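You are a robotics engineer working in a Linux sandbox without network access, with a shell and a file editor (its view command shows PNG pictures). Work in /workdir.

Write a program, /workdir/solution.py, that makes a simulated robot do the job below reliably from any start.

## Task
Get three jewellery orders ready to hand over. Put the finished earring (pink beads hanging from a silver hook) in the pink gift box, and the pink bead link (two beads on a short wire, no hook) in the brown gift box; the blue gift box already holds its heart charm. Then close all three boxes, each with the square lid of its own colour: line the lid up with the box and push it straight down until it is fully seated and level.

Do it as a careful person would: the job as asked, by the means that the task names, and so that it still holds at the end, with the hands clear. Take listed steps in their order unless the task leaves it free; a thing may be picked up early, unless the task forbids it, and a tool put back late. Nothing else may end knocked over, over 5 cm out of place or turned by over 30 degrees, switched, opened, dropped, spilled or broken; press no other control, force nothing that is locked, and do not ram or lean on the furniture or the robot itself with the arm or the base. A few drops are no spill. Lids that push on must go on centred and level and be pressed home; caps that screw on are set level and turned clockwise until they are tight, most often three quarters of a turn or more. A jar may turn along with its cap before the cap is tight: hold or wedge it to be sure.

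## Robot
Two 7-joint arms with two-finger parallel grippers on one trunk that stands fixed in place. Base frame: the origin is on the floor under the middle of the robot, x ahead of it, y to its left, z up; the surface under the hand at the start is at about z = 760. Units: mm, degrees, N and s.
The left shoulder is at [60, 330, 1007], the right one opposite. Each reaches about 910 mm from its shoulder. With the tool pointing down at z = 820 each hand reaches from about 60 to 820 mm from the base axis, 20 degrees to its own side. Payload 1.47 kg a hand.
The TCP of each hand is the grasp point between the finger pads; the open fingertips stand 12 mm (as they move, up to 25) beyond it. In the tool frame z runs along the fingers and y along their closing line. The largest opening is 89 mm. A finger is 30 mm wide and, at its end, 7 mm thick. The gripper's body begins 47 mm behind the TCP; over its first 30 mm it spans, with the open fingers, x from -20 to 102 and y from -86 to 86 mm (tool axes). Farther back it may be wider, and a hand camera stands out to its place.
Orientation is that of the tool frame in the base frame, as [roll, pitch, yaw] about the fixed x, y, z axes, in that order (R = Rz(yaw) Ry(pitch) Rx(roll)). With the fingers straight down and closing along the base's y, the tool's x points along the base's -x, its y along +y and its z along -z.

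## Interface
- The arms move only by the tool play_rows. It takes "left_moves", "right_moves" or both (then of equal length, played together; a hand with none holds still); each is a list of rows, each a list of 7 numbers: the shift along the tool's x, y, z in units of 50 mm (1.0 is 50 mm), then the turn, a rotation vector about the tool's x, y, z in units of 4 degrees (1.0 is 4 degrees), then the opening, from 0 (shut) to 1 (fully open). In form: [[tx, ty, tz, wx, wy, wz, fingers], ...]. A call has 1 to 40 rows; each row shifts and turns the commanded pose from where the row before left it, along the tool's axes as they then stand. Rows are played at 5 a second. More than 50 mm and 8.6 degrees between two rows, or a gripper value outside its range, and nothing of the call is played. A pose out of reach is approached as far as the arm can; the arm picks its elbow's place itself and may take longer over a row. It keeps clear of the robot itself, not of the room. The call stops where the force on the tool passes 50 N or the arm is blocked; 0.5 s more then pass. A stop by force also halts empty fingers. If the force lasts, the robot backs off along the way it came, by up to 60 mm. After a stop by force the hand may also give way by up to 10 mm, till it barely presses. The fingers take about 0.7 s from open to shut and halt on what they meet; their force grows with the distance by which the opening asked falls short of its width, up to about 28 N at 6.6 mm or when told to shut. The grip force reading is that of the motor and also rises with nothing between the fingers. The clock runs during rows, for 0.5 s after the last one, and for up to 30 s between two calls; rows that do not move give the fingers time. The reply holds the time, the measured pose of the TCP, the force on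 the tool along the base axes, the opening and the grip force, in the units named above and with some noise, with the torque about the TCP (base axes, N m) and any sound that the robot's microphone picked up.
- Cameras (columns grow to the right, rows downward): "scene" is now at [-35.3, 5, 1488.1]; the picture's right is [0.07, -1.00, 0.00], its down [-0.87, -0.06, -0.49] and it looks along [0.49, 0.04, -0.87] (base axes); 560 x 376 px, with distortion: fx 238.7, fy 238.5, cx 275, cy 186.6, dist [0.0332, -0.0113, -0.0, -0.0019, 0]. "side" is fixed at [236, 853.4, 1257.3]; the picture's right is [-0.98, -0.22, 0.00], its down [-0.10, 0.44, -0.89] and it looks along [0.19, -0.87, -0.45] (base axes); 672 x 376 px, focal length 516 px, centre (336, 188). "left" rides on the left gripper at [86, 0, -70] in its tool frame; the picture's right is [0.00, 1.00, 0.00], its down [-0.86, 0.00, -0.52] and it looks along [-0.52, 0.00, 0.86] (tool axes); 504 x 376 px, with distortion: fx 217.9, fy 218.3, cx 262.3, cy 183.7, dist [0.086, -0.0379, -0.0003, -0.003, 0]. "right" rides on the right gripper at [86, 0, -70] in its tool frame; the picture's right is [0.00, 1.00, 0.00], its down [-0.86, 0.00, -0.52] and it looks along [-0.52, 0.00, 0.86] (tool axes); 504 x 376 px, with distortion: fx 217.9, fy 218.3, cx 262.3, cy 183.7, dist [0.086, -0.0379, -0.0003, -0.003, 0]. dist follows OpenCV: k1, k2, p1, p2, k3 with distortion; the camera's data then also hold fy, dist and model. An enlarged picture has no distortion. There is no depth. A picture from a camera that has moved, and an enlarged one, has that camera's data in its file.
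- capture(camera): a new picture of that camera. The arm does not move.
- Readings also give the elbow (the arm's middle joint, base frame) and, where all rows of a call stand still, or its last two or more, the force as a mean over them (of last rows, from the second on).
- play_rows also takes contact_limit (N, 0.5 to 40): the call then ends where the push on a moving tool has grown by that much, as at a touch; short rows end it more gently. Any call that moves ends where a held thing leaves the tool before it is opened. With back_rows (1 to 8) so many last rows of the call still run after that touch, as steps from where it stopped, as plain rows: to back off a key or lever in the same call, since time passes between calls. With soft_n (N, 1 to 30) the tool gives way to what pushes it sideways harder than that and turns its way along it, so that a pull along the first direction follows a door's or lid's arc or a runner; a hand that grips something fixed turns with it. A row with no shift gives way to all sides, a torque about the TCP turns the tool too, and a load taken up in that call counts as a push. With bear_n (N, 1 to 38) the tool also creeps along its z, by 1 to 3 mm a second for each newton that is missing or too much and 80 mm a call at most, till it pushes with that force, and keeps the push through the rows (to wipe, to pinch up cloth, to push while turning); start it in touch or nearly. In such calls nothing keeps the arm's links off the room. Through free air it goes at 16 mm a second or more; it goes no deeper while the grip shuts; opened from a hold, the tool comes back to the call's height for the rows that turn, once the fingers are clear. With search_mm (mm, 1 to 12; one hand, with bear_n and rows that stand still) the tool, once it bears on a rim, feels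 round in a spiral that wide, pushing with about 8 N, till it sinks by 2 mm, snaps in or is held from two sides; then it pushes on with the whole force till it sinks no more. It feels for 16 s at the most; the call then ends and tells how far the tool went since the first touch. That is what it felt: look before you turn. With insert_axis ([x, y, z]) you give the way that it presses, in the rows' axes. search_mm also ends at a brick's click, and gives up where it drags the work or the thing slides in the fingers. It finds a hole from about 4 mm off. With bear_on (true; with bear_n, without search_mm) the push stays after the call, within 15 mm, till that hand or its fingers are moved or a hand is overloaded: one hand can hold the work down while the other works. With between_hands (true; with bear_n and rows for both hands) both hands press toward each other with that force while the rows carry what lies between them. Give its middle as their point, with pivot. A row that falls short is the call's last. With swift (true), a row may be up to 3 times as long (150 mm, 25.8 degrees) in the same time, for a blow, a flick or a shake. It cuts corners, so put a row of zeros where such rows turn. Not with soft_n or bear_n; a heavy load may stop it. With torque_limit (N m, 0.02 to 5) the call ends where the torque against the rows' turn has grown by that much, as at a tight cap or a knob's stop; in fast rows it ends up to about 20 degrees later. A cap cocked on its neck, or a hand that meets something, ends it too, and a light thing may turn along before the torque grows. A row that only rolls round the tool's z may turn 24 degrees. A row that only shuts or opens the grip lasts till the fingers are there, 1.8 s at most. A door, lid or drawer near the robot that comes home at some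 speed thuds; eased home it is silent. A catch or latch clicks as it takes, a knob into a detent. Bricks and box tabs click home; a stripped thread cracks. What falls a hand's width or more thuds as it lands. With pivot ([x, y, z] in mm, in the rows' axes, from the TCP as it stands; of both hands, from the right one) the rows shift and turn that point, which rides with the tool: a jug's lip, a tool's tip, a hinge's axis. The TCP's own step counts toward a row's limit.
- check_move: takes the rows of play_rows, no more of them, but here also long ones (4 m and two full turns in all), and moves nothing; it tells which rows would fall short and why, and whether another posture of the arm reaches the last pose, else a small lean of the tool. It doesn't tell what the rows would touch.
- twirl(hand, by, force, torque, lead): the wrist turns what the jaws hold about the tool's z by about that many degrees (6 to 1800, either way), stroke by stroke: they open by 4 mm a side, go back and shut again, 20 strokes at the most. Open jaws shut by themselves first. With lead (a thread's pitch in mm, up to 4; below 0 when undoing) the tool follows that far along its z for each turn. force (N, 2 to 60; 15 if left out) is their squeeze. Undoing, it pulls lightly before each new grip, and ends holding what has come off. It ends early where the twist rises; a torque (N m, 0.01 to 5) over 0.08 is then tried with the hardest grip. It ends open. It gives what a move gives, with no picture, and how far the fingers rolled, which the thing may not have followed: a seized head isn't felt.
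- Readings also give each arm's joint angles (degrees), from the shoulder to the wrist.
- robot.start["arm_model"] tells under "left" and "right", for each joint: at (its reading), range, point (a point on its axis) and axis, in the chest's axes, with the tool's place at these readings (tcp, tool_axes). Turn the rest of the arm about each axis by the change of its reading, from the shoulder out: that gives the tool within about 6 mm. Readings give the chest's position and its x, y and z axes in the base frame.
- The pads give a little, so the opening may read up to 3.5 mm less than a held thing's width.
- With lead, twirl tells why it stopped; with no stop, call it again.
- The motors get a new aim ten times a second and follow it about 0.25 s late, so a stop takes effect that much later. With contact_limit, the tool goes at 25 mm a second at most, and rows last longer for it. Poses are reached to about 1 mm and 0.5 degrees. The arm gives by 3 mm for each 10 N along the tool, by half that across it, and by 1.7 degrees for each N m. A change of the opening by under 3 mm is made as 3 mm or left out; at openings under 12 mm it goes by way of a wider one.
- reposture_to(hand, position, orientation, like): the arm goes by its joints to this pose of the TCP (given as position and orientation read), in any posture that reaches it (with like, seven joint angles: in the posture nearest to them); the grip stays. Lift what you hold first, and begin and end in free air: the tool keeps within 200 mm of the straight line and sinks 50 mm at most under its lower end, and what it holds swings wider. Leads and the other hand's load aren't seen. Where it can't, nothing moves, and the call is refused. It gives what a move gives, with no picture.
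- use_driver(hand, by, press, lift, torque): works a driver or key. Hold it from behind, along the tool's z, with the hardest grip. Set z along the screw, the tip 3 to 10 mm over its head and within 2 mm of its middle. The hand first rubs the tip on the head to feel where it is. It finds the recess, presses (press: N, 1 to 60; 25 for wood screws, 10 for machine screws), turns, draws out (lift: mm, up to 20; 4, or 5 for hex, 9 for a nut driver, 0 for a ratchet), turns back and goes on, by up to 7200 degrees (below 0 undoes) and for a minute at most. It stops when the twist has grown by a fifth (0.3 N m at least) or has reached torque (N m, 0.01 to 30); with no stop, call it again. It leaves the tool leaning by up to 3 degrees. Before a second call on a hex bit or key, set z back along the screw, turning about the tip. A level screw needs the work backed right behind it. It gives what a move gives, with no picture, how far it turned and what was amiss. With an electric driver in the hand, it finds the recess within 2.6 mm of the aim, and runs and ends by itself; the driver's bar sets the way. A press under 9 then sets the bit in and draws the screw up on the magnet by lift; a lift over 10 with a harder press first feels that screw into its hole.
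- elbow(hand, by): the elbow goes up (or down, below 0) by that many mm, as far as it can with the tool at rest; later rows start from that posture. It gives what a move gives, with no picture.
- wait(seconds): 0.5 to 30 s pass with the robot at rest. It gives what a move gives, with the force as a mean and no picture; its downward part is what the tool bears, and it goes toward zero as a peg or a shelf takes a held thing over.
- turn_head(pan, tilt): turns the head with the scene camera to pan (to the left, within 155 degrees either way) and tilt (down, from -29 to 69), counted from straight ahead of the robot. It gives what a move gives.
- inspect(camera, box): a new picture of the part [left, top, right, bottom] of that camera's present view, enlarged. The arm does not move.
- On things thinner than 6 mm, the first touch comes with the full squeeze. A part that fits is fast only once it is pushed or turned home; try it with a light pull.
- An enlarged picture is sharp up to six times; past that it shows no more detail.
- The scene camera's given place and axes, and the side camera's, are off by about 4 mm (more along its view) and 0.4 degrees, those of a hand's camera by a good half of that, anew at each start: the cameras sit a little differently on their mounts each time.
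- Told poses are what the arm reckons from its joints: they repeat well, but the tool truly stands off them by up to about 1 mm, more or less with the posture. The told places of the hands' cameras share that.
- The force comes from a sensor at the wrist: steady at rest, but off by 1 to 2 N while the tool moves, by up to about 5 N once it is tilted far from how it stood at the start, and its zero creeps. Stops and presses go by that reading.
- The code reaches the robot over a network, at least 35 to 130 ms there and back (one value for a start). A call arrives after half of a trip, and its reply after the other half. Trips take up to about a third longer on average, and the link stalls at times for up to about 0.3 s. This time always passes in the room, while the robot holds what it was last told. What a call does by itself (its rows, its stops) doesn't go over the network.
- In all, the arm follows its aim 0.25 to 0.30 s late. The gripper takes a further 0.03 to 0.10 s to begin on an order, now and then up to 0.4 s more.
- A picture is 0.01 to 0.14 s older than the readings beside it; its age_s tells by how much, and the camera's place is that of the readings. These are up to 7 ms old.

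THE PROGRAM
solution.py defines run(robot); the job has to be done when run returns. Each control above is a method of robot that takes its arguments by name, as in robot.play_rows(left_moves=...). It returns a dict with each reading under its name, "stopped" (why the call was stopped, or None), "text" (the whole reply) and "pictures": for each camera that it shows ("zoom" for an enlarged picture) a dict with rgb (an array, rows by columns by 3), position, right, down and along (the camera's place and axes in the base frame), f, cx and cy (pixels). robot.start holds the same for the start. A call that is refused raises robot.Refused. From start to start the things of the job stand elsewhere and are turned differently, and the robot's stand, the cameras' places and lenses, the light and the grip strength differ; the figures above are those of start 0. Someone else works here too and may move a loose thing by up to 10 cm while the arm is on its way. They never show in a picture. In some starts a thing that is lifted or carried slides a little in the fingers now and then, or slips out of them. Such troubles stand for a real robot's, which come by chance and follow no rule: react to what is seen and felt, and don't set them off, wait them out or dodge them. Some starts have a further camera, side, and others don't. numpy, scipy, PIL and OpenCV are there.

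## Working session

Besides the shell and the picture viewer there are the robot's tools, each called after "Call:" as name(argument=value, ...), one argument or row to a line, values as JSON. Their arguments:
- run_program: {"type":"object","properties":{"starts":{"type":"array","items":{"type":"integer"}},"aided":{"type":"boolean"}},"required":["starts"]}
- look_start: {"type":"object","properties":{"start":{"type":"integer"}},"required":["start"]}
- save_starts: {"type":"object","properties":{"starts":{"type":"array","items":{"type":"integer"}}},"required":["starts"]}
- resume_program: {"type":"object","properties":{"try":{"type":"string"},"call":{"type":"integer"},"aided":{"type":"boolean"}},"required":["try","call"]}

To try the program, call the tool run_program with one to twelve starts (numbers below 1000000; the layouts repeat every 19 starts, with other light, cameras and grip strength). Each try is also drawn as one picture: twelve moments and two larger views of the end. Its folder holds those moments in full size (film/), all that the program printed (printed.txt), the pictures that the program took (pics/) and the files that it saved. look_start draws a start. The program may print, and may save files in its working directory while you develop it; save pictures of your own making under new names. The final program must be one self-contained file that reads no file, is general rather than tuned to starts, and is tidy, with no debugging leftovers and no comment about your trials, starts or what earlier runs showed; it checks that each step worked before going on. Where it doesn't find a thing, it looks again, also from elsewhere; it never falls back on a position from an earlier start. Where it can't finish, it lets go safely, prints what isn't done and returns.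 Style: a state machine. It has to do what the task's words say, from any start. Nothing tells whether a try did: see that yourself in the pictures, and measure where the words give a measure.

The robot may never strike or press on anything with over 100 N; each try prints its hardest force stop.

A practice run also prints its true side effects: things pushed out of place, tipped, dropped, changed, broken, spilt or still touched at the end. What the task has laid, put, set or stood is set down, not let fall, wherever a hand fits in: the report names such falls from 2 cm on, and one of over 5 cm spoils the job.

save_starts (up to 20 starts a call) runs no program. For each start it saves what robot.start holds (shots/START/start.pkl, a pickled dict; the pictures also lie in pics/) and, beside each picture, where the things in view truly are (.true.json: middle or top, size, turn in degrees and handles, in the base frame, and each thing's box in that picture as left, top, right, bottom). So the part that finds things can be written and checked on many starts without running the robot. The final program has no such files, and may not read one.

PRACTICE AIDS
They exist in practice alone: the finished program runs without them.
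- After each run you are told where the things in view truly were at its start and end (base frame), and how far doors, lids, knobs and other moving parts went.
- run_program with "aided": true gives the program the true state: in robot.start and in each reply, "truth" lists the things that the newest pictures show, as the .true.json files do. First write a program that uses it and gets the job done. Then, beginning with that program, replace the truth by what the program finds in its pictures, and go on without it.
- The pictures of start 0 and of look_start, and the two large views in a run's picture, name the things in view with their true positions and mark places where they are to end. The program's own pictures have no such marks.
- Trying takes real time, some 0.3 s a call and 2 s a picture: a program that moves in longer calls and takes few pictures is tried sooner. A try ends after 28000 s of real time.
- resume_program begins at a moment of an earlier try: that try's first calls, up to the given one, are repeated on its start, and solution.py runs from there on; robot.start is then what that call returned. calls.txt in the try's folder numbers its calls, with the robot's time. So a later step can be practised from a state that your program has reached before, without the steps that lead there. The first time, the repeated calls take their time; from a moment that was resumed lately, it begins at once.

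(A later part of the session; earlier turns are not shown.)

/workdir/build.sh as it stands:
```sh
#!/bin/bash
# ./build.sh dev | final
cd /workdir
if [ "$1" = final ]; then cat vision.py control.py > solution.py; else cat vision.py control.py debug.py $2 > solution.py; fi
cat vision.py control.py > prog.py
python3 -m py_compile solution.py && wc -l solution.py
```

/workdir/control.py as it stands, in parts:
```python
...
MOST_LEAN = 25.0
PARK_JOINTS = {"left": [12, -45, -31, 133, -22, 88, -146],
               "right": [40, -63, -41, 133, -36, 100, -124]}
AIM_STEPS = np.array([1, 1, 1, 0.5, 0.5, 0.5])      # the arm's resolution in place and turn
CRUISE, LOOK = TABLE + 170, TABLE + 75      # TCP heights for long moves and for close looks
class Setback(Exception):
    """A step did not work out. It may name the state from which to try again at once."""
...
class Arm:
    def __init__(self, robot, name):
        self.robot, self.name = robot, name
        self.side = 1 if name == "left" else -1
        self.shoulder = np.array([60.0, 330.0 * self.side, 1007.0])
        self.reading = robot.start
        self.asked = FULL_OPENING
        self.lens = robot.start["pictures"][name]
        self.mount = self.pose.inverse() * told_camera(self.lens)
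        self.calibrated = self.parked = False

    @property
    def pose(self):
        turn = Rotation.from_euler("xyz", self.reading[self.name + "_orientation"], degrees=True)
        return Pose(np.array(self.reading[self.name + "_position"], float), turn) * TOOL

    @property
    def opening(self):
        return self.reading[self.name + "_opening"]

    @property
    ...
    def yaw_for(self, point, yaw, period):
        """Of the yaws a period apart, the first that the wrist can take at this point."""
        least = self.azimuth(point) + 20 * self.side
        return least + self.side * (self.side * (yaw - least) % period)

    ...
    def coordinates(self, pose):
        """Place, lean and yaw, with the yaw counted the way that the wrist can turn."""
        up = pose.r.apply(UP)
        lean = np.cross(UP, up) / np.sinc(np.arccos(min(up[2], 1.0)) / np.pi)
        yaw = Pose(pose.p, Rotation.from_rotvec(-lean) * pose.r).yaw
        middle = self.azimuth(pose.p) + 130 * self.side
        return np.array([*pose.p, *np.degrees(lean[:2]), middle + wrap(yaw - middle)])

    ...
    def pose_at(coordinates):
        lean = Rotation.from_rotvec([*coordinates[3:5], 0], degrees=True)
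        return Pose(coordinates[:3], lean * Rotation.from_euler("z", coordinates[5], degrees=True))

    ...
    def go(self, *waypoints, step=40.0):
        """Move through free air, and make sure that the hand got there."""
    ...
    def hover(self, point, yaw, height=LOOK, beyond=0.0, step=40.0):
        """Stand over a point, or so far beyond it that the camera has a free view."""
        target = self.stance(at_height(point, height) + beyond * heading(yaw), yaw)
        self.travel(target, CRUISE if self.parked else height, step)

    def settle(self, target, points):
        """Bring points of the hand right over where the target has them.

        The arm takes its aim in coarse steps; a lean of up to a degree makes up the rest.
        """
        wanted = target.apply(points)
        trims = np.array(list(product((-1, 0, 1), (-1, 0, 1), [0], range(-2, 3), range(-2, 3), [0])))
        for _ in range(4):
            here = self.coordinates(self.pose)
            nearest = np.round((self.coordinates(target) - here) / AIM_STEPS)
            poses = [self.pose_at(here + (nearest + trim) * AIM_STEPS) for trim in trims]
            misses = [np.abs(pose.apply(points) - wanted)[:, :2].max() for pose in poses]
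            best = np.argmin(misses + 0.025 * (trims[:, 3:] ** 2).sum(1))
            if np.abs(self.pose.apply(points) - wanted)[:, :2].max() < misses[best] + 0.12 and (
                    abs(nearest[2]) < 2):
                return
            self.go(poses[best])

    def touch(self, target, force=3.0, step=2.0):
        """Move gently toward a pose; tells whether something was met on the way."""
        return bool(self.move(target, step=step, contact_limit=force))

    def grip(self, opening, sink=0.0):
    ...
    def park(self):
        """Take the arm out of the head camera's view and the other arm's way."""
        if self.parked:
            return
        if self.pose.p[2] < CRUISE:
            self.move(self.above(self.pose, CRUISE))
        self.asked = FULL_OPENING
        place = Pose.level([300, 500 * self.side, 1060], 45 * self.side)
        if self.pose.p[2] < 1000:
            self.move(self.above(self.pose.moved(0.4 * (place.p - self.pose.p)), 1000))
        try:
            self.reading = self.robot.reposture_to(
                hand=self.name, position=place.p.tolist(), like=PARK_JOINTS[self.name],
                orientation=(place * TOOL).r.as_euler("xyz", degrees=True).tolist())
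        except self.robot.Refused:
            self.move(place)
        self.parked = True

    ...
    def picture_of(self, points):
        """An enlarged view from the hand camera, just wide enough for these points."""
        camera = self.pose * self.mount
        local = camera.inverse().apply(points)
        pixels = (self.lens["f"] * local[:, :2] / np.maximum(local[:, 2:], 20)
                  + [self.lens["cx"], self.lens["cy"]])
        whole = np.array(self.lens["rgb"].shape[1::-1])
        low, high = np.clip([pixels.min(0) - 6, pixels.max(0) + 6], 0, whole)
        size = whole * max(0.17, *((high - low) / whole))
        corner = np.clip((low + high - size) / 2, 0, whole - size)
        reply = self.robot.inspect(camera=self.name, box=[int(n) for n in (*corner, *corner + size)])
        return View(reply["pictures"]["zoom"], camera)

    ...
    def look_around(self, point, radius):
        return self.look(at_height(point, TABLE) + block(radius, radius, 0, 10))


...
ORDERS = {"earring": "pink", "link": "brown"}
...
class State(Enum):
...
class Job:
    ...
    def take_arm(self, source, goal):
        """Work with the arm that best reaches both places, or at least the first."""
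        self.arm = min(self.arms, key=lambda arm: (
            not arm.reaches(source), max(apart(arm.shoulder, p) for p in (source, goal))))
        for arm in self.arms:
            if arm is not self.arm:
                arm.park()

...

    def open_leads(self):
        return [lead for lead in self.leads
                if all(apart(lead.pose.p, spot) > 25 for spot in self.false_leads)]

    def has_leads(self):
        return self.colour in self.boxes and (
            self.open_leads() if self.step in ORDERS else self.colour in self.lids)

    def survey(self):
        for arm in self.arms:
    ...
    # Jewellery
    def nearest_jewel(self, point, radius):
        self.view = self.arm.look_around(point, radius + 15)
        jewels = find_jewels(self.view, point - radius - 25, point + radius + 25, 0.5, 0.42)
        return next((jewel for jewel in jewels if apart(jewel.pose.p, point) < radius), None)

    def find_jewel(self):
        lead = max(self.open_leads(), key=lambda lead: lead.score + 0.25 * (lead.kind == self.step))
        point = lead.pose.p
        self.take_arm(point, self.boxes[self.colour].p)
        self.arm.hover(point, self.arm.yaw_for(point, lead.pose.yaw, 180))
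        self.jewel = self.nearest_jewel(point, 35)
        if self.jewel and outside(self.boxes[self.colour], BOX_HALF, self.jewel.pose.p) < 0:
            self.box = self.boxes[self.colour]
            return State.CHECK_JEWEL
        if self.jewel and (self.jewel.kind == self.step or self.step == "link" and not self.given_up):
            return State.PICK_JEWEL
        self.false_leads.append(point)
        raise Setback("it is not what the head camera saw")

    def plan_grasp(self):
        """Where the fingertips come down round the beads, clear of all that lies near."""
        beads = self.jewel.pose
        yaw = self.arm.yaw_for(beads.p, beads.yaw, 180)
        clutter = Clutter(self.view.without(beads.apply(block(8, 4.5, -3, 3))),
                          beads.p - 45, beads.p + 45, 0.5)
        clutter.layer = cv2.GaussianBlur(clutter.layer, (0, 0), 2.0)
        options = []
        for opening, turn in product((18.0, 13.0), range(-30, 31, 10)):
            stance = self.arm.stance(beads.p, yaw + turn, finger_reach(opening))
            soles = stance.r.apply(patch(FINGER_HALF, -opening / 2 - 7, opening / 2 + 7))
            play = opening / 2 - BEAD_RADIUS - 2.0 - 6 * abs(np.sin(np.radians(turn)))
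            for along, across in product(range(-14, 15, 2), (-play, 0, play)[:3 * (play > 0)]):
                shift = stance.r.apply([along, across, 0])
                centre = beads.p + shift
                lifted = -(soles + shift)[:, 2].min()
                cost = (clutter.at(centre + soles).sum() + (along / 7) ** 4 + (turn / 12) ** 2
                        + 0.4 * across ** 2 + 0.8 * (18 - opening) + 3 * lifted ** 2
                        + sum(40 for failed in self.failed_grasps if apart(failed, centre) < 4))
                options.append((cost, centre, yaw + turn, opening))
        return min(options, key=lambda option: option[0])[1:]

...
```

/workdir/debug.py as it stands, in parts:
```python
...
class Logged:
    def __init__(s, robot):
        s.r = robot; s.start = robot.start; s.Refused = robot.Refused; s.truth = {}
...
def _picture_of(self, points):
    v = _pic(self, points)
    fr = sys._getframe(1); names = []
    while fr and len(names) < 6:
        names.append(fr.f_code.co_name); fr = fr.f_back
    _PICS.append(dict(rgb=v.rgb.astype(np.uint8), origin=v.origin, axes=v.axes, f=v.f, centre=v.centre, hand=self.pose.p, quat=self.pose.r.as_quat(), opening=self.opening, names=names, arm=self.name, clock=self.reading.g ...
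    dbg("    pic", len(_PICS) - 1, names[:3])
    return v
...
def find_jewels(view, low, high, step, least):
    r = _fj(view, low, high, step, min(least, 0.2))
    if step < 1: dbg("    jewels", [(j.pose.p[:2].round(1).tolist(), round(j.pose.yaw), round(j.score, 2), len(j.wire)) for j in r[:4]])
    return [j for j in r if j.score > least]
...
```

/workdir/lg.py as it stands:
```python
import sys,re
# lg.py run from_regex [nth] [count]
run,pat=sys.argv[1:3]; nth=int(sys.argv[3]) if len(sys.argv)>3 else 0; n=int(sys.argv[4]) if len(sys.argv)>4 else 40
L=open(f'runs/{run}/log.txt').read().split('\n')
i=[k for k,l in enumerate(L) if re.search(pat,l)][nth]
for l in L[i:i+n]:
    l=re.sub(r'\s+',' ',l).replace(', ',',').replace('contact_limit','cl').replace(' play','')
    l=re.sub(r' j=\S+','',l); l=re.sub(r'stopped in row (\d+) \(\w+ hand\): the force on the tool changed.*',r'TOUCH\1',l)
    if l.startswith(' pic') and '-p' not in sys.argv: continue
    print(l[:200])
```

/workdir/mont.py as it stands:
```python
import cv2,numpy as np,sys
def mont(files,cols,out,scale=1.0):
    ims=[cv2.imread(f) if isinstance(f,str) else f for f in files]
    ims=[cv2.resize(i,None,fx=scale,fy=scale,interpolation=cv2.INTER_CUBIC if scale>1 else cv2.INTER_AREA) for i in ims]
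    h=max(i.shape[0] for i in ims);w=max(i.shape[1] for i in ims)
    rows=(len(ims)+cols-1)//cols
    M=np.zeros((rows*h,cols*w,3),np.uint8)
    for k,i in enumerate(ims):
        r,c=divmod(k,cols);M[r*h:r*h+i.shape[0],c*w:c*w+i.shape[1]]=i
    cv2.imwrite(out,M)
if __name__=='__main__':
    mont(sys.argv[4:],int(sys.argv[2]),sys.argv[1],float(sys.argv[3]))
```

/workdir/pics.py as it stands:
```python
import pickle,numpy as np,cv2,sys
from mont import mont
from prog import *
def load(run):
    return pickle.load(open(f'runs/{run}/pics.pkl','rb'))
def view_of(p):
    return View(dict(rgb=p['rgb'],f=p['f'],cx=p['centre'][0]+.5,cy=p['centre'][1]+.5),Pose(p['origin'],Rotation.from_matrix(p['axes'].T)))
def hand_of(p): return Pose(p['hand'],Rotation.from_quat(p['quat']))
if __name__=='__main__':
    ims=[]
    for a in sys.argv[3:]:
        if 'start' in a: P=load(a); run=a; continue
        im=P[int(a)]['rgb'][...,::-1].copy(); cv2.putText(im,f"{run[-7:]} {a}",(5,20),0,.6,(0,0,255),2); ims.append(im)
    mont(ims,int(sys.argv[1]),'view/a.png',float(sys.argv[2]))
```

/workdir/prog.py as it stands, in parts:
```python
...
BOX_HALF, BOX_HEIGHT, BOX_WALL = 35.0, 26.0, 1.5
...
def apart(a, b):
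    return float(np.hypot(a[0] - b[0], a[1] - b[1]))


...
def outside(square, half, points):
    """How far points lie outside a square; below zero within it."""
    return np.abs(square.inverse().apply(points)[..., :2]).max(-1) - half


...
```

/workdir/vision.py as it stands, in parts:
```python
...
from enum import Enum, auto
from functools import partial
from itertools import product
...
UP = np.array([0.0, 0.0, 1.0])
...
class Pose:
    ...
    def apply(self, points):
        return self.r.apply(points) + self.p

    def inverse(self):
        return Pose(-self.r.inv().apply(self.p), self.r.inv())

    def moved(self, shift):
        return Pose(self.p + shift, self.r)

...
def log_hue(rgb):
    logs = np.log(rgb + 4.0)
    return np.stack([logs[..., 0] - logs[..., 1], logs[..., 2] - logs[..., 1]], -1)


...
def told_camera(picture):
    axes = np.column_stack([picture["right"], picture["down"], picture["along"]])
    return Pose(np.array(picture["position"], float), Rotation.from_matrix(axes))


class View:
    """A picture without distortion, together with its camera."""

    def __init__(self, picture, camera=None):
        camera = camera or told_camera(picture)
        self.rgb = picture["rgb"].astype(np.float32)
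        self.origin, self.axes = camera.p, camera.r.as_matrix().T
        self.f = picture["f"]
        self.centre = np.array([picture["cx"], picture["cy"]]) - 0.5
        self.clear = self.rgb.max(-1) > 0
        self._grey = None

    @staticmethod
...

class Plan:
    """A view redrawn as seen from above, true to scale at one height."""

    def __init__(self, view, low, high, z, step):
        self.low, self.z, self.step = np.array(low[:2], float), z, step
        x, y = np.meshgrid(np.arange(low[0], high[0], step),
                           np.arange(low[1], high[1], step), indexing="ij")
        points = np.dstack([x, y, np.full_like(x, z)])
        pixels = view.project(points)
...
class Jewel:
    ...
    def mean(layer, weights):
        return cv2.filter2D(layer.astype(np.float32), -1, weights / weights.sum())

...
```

```bash
cd /workdir && cp control.py control_old2.py && cp vision.py vision_old2.py && python3 - <<'E'
import re
v=open('vision.py').read()
old=v[v.index("    @property\n    def grey(self):"):v.index("class Plan:")]
new='''    @cached_property
    def grey(self):
        """The hue of the bare bench: the commonest one among the light pixels."""
        smooth = cv2.blur(self.rgb, (5, 5))[::4, ::4][self.clear[::4, ::4]]
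        hues = log_hue(smooth[smooth.mean(-1) > 0.6 * np.median(smooth)])
        grey, radii = self.known_grey, (0.04, 0.04)
        if grey is None:
            grey, radii = np.median(hues, 0), (0.1, 0.05, 0.05)
        for radius in radii:
            near = hues[np.linalg.norm(hues - grey, axis=1) < radius]
            grey = np.median(near, 0) if len(near) > 0.1 * len(hues) else grey
        return grey


'''
v=v.replace(old,new)
v=v.replace("def __init__(self, picture, camera=None):\n        camera = camera or told_camera(picture)","def __init__(self, picture, camera=None, known_grey=None):\n        camera = camera or told_camera(picture)")
v=v.replace("        self._grey = None\n","        self.known_grey = known_grey\n")
v=v.replace("from functools import partial","from functools import cached_property, partial")
open('vision.py','w').write(v)

c=open('control.py').read()
c=c.replace('''PARK_JOINTS = {"left": [12, -45, -31, 133, -22, 88, -146],
               "right": [40, -63, -41, 133, -36, 100, -124]}
''','''PARK_JOINTS = [-136, 65, 137, 130, -39, 104, -124]  # a posture from which the whole bench is open
''')
c=c.replace("like=PARK_JOINTS[self.name],","like=PARK_JOINTS,")
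c=c.replace('''        self.mount = self.pose.inverse() * told_camera(self.lens)
''','''        self.mount = self.pose.inverse() * told_camera(self.lens)
        self.grey = View(self.lens).grey
''')
c=c.replace('''return View(reply["pictures"]["zoom"], camera)''','''return View(reply["pictures"]["zoom"], camera, self.grey)''')
old=c[c.index("    def settle(self"):c.index("    def touch(self")]
new='''    def settle(self, target, points):
        """Bring points of the hand right over where the target has them.

        The arm takes its aim in coarse steps, so a lean of up to a degree makes up the rest.
        Its joints have some play, so it comes in from above each time.
        """
        def miss(pose):
            return np.abs((target.inverse() * pose).apply(points) - points)[:, :2].max()

        near, leans = (-1, 0, 1), (-2, -1, 0, 1, 2)
        trims = np.array(list(product(near, near, [0], leans, leans, [0])))
        for tolerance in np.linspace(0.35, 0.7, 8):
            if miss(self.pose) < tolerance:
                return
            here = self.coordinates(self.pose)
            nearest = np.round((self.coordinates(target) - here) / AIM_STEPS)
            poses = [self.pose_at(here + (nearest + trim) * AIM_STEPS) for trim in trims]
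            costs = [miss(pose) for pose in poses] + 0.025 * (trims[:, 3:] ** 2).sum(1)
            best = poses[np.argmin(costs)]
            self.go(best.moved(6 * UP), best, step=2)

'''
c=c.replace(old,new)
open('control.py','w').write(c)
E
cat t9.py; sed -i 's/return View(dict(rgb=p\[.rgb.\],f=p\[.f.\],cx=p\[.centre.\]\[0\]+.5,cy=p\[.centre.\]\[1\]+.5),Pose(p\[.origin.\],Rotation.from_matrix(p\[.axes.\].T)))/return View(dict(rgb=p["rgb"],f=p["f"],cx=p["centre"][0]+.5,cy=p["centre"][1]+.5),Pose(p["origin"],Rotation.from_matrix(p["axes"].T)),p.get("grey"))/' pics.py; sed -i 's/opening=self.opening, names=names/opening=self.opening, grey=self.grey, names=names/' debug.py; grep -n grey pics.py debug.py | cut -c1-80; python3 lg.py 013_start7 "== find_jewel" 0 40
```

```text
from data import logs
from vision import *
import pickle,time
L=logs();TR=pickle.load(open('jewel_truth.pkl','rb'))
for s,log in L.items():
    v=View.stitched([e['pic'] for e in log if e['tag']=='tile'])
    t=time.time();J=find_jewels(v,(170,-620),(880,660),1.0,0.1);t=time.time()-t
    def name(j): return 'E' if apart(j.pose.p,TR[s][0])<40 else 'L' if apart(j.pose.p,TR[s][1])<18 else '-'
    print(s,' '.join(f"{name(j)}{j.score:.2f}/{len(j.wire)}" for j in J[:6]),end=' || ')
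    for e in log:
        if e['tag'].startswith('jewel_'):
            p=np.array(e['last'][e['tag'][6:]+'_position'])
            J=find_jewels(View(e['pic']),p-70,p+70,0.5,0.1)
            print(e['tag'][6],' '.join(f"{name(j)}{j.score:.2f}/{len(j.wire)}" for j in J[:3]),end=' | ')
    print()
print(t)
pics.py:7:    return View(dict(rgb=p["rgb"],f=p["f"],cx=p["centre"][0]+.5,cy=p["
debug.py:84:    _PICS.append(dict(rgb=v.rgb.astype(np.uint8), origin=v.origin, a
== find_jewel ['earring']
 15.2 r n=19 pos=[750.7,-357.0,833.2] rpy=[-0.1,0.3,-164.3] F=[-0.2,-0.1,0.2] T=[0.02,-0.03,-0.01] op=88.9/0.1 j7=-35.7 
 mount right True [-83.34 -2. 67.36]
 jewels [([741.5,-356.5],-136,0.42,1422)]
!! setback it is not what the head camera saw
== recover ['earring']
== survey ['earring']
 16.7 r n=3 pos=[751.1,-356.2,929.9] rpy=[-0.2,-0.1,-164.3] F=[-0.2,-0.2,-0.2] T=[0.03,-0.03,0.01] op=88.9/0.0 j7=-31.4 
 18.7 r n=6 pos=[570.3,-414.2,1000.3] rpy=[-0.2,-0.1,-164.3] F=[0.0,-0.5,0.0] T=[0.06,0.01,-0.01] op=88.9/0.1 j7=-45.5 
 21.3 repo r n=0 pos=[299.9,-500.8,1060.2] rpy=[0.0,-0.2,-44.9] F=[-0.2,-0.1,0.0] T=[0.01,-0.03,-0.02] op=88.9/0.0 j7=-127.3 
 boxes {'pink': '(582.60 -255.98 786.00 | 0.00 0.00 49.05)','brown': '(437.76 -279.18 786.00 | 0.00 0.00 80.42)','blue': '(537.20 111.53 786.00 | 0.00 0.00 -0.30)'} lids {'pink': '(508.07 -384.88 772.
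 leads [([597.0,-1.0],0.72,0),([751.0,-355.0],0.55,1162),([798.0,299.0],0.44,0),([770.0,269.0],0.41,0),([780.0,283.0],0.4,0),([803.0,284.0],0.4,0),([805.0,267.0],0.4,0),([810.0,312.0],0.37,0)]
== choose ['earring']
== find_jewel ['earring']
 30.3 r n=18 pos=[597.9,-0.9,834.4] rpy=[0.2,0.2,-68.2] F=[-0.2,0.0,0.4] T=[0.01,-0.03,-0.01] op=88.9/0.1 j7=-96.4 
 jewels [([591.0,-4.5],-71,0.78,0)]
!! setback it is not what the head camera saw
 jewel (591.00 -4.50 763.00 | 0.00 0.00 -70.70) 0.78 0
== recover ['earring']
== survey ['earring']
 31.7 r n=3 pos=[598.0,-1.9,929.9] rpy=[-0.2,0.2,-68.7] F=[-0.3,0.0,0.1] T=[-0.01,-0.04,-0.01] op=88.9/0.0 j7=-93.7 
 34.5 r n=7 pos=[479.2,-201.6,999.2] rpy=[0.0,-0.2,-68.6] F=[-0.3,0.0,0.3] T=[0.0,-0.05,-0.01] op=88.9/0.1 j7=-86.5 
 36.6 repo r n=0 pos=[299.8,-500.0,1059.4] rpy=[-0.2,0.1,-44.9] F=[-0.3,-0.1,0.4] T=[0.01,-0.05,-0.01] op=88.9/0.1 j7=-127.1 
 boxes {'pink': '(582.61 -255.98 786.00 | 0.00 0.00 49.10)','brown': '(437.76 -279.19 786.00 | 0.00 0.00 80.42)','blue': '(537.18 111.53 786.00 | 0.00 0.00 -0.31)'} lids {'pink': '(508.07 -384.90 772.
 leads [([597.0,-2.0],0.72,0),([751.0,-355.0],0.55,1148),([798.0,299.0],0.42,0),([780.0,283.0],0.41,0),([770.0,269.0],0.4,0),([785.0,313.0],0.39,0),([803.0,284.0],0.39,0),([805.0,267.0],0.37,0)]
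== choose ['earring']
== find_jewel ['earring']
 46.5 l n=18 pos=[797.8,299.4,835.5] rpy=[2.3,-5.9,155.9] F=[-0.2,0.1,0.2] T=[-0.01,-0.02,0.01] op=88.9/0.0 j7=-27.9 
 mount left True [-84.14 1.47 70.89]
 jewels [([790.0,297.5],-18,0.49,0),([771.5,281.0],-27,0.36,0),([796.5,265.0],10,0.31,0),([777.5,271.0],89,0.25,0)]
!! setback it is not what the head camera saw
 jewel (790.00 297.50 763.00 | 0.00 0.00 -17.51) 0.49 0
== recover ['earring']
== survey ['earring']
 48.1 l n=3 pos=[797.3,299.5,928.4] rpy=[3.7,-9.0,155.7] F=[0.0,0.4,-0.8] T=[-0.05,-0.02,0.0] op=88.9/0.0 j7=-27.4 
```

```bash
cd /workdir && ./build.sh dev && python3 t9.py; python3 pics.py 1 1.6 013_start7 1; python3 -c "
import pickle;T=pickle.load(open('jewel_truth.pkl','rb'));print(T[7])"; cat shots/7/pics/000_scene.true.json | python3 -c "
import json,sys
d=json.load(sys.stdin)
for t in (d if isinstance(d,list) else d.get('things',d)):
    print({k:v for k,v in t.items() if k!='box'})" | cut -c1-200 | head -40
```

```text
1359 solution.py
1 L0.72/0 E0.71/24 -0.48/3 -0.48/0 -0.47/171 -0.45/1949 || l L0.69/0 | 
2 E0.77/158 L0.76/0 -0.50/0 -0.49/0 -0.42/0 -0.39/0 || l L0.79/0 | 
3 L0.72/0 E0.67/267 -0.42/0 -0.40/0 -0.39/0 -0.38/0 || r E0.78/227 | l L0.74/0 | 
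4 E0.68/26 L0.66/0 -0.45/0 -0.40/0 -0.39/0 -0.38/0 || r E0.68/237 | l L0.77/0 | 
5 E0.73/166 L0.65/0 -0.57/14 -0.45/0 -0.42/26 -0.40/0 || l L0.81/0 | 
6 E0.76/81 L0.70/0 -0.48/0 -0.43/390 -0.42/0 -0.42/0 || r E0.80/97 | l L0.75/0 | 
7 L0.71/0 E0.52/1366 -0.43/0 -0.40/0 -0.39/0 -0.39/0 || l L0.77/0 | 
8 L0.77/0 E0.76/105 -0.46/0 -0.42/0 -0.41/0 -0.41/0 || r E0.77/257 -0.45/109 | l L0.78/0 | 
9 L0.73/0 E0.63/0 -0.45/0 -0.38/0 -0.37/0 -0.37/0 || l L0.77/0 | 
10 E0.78/321 L0.71/0 -0.50/0 -0.42/0 -0.42/0 -0.41/0 || r E0.79/285 -0.30/114 | l L0.80/0 | 
11 E0.62/0 L0.56/0 -0.43/0 -0.38/0 -0.38/0 -0.36/0 || l  | 
12 L0.80/0 E0.72/240 -0.53/0 -0.45/0 -0.44/0 -0.44/0 || l L0.82/0 | 
13 L0.78/0 E0.71/86 -0.49/0 -0.45/0 -0.42/240 -0.41/0 || l L0.76/0 | 
14 E0.71/89 L0.65/0 -0.60/0 -0.49/55 -0.46/0 -0.40/212 || r E0.75/99 | l L0.78/0 | 
15 L0.77/0 E0.74/163 -0.48/0 -0.43/0 -0.42/0 -0.41/0 || l  | 
16 E0.73/228 L0.71/0 -0.58/91 -0.57/3151 -0.52/105 -0.50/102 || l L0.79/0 | 
17 E0.74/73 L0.73/0 -0.45/0 -0.41/0 -0.39/0 -0.39/0 || r E0.81/293 | l L0.78/0 | 
18 E0.76/313 L0.75/0 -0.57/0 -0.53/0 -0.44/0 -0.44/0 || r E0.78/309 | l L0.80/0 | 
19 E0.73/120 L0.66/0 -0.60/0 -0.57/0 -0.43/204 -0.40/0 || r E0.81/193 -0.29/491 | l L0.76/0 | 
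1.4726085662841797
([751.0, -341.0, 765.0], [591.0, -3.0, 763.0])
{'name': 'bead link', 'centre': [591.0, -3.0, 763.0], 'size': [6.0, 19.0, 6.0], 'yaw': 20.0, 'tilt': 26, 'foot_top_z': [759.0, 767.0]}
{'name': 'gift box', 'centre': [433.0, -281.0, 773.0], 'size': [70.0, 70.0, 26.0], 'yaw': 170.0, 'tilt': 0, 'foot_top_z': [760.0, 786.0]}
{'name': 'gift box', 'centre': [578.0, -257.0, 773.0], 'size': [70.0, 70.0, 26.0], 'yaw': -131.0, 'tilt': 0, 'foot_top_z': [760.0, 786.0]}
{'name': 'gift box lid', 'centre': [504.0, -387.0, 766.0], 'size': [74.0, 74.0, 12.0], 'yaw': 135.0, 'tilt': 0, 'foot_top_z': [760.0, 772.0]}
{'name': 'gift box lid', 'centre': [540.0, -138.0, 766.0], 'size': [74.0, 74.0, 12.0], 'yaw': -66.0, 'tilt': 0, 'foot_top_z': [760.0, 772.0]}
{'name': 'gift box lid', 'centre': [560.0, 251.0, 766.0], 'size': [74.0, 74.0, 12.0], 'yaw': 34.0, 'tilt': 0, 'foot_top_z': [760.0, 772.0]}
{'name': 'gift box', 'centre': [530.0, 110.0, 773.0], 'size': [70.0, 70.0, 26.0], 'yaw': -90.0, 'tilt': 0, 'foot_top_z': [760.0, 786.0]}
{'name': 'heart charm', 'centre': [539.0, 110.0, 762.0], 'size': [15.0, 17.0, 1.0], 'yaw': -90.0, 'tilt': 0, 'foot_top_z': [761.0, 763.0]}
{'name': 'round-nose pliers handle', 'centre': [632.0, -55.0, 766.0], 'moves': 'turns', 'axis': [0.0, 0.0, 1.0], 'pivot': [647.0, -25.0, 766.0], 'now': -0.0, 'shut_open': [0.0, 15.0]}
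{'name': 'round-nose pliers', 'centre': [657.0, -52.0, 766.0], 'size': [129.0, 33.0, 12.0], 'yaw': -90.0, 'tilt': 0, 'foot_top_z': [760.0, 772.0]}
{'name': 'sorting dish', 'centre': [700.0, -200.0, 772.0], 'size': [80.0, 78.0, 23.0], 'yaw': -90.0, 'tilt': 0, 'foot_top_z': [760.0, 783.0]}
{'name': 'flat-nose pliers handle', 'centre': [834.0, 25.0, 764.0], 'moves': 'turns', 'axis': [0.02, 0.01, 1.0], 'pivot': [861.0, 18.0, 764.0], 'now': -0.0, 'shut_open': [0.0, 24.0]}
{'name': 'flat-nose pliers', 'centre': [839.0, -14.0, 765.0], 'size': [103.0, 94.0, 10.0], 'yaw': -90.0, 'tilt': 1, 'foot_top_z': [759.0, 771.0]}
```

View /workdir/view/a.png

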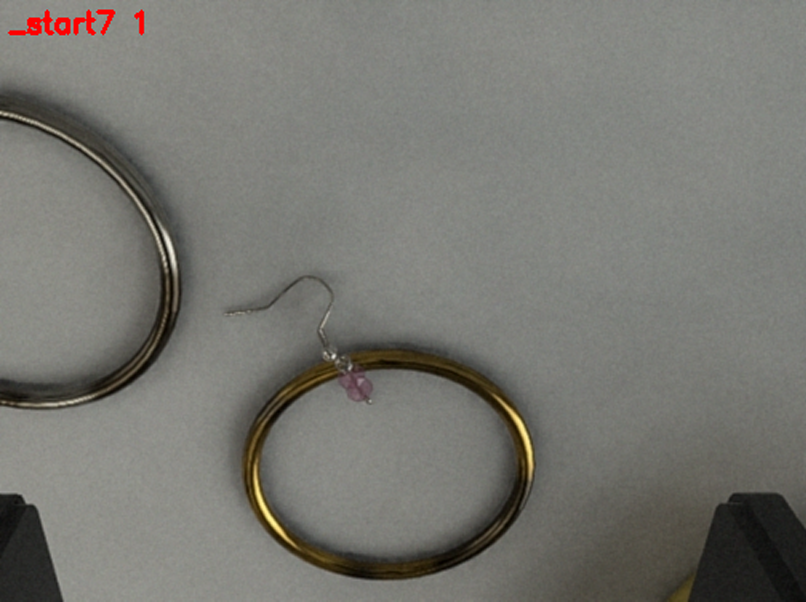

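```bash
cd /workdir && python3 - <<'E'
c=open('control.py').read()
old=c[c.index("    def nearest_jewel(self"):c.index("    def plan_grasp(self")]
new='''    def nearest_jewel(self, point, radius):
        """The pair of beads near a point; among loose beads it has to be a very clear one."""
        self.view = self.arm.look_around(point, radius + 15)
        jewels = find_jewels(self.view, point - radius - 25, point + radius + 25, 0.5, 0.3)
        for jewel in jewels:
            least = 0.6 if len(jewels) > 1 else 0.5 if jewel.kind == "link" else 0.3
            if jewel.score > least and apart(jewel.pose.p, point) < radius:
                return jewel
        return None

    def find_jewel(self):
        lead = max(self.open_leads(), key=lambda lead: lead.score + 0.1 * (lead.kind == self.step))
        point = lead.pose.p
        self.take_arm(point, self.boxes[self.colour].p)
        self.arm.hover(point, self.arm.yaw_for(point, lead.pose.yaw, 180), LOOK + 25)
        self.jewel = self.nearest_jewel(point, 35)
        if self.jewel and outside(self.boxes[self.colour], BOX_HALF, self.jewel.pose.p) < 0:
            self.box = self.boxes[self.colour]
            return State.CHECK_JEWEL
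        only_one_left = self.step == "link" and not self.given_up
        if self.jewel and (self.jewel.kind == self.step or only_one_left):
            return State.PICK_JEWEL
        self.false_leads.append(point)
        if self.jewel:
            return State.CHOOSE
        raise Setback("it is not what the head camera saw")

'''
c=c.replace(old,new)
old=c[c.index("    def open_leads(self"):c.index("    def has_leads(self")]
new='''    def open_leads(self):
        """Places where the present piece may lie: not yet ruled out, nor in a filled box."""
        filled = [self.boxes[colour] for piece, colour in ORDERS.items()
                  if piece not in self.todo and colour in self.boxes]
        return [lead for lead in self.leads
                if all(apart(lead.pose.p, spot) > 25 for spot in self.false_leads)
                and all(outside(box, BOX_HALF + 3, lead.pose.p) > 0 for box in filled)]

'''
c=c.replace(old,new)
open('control.py','w').write(c)
E
./build.sh dev
```

```text
1371 solution.py
```

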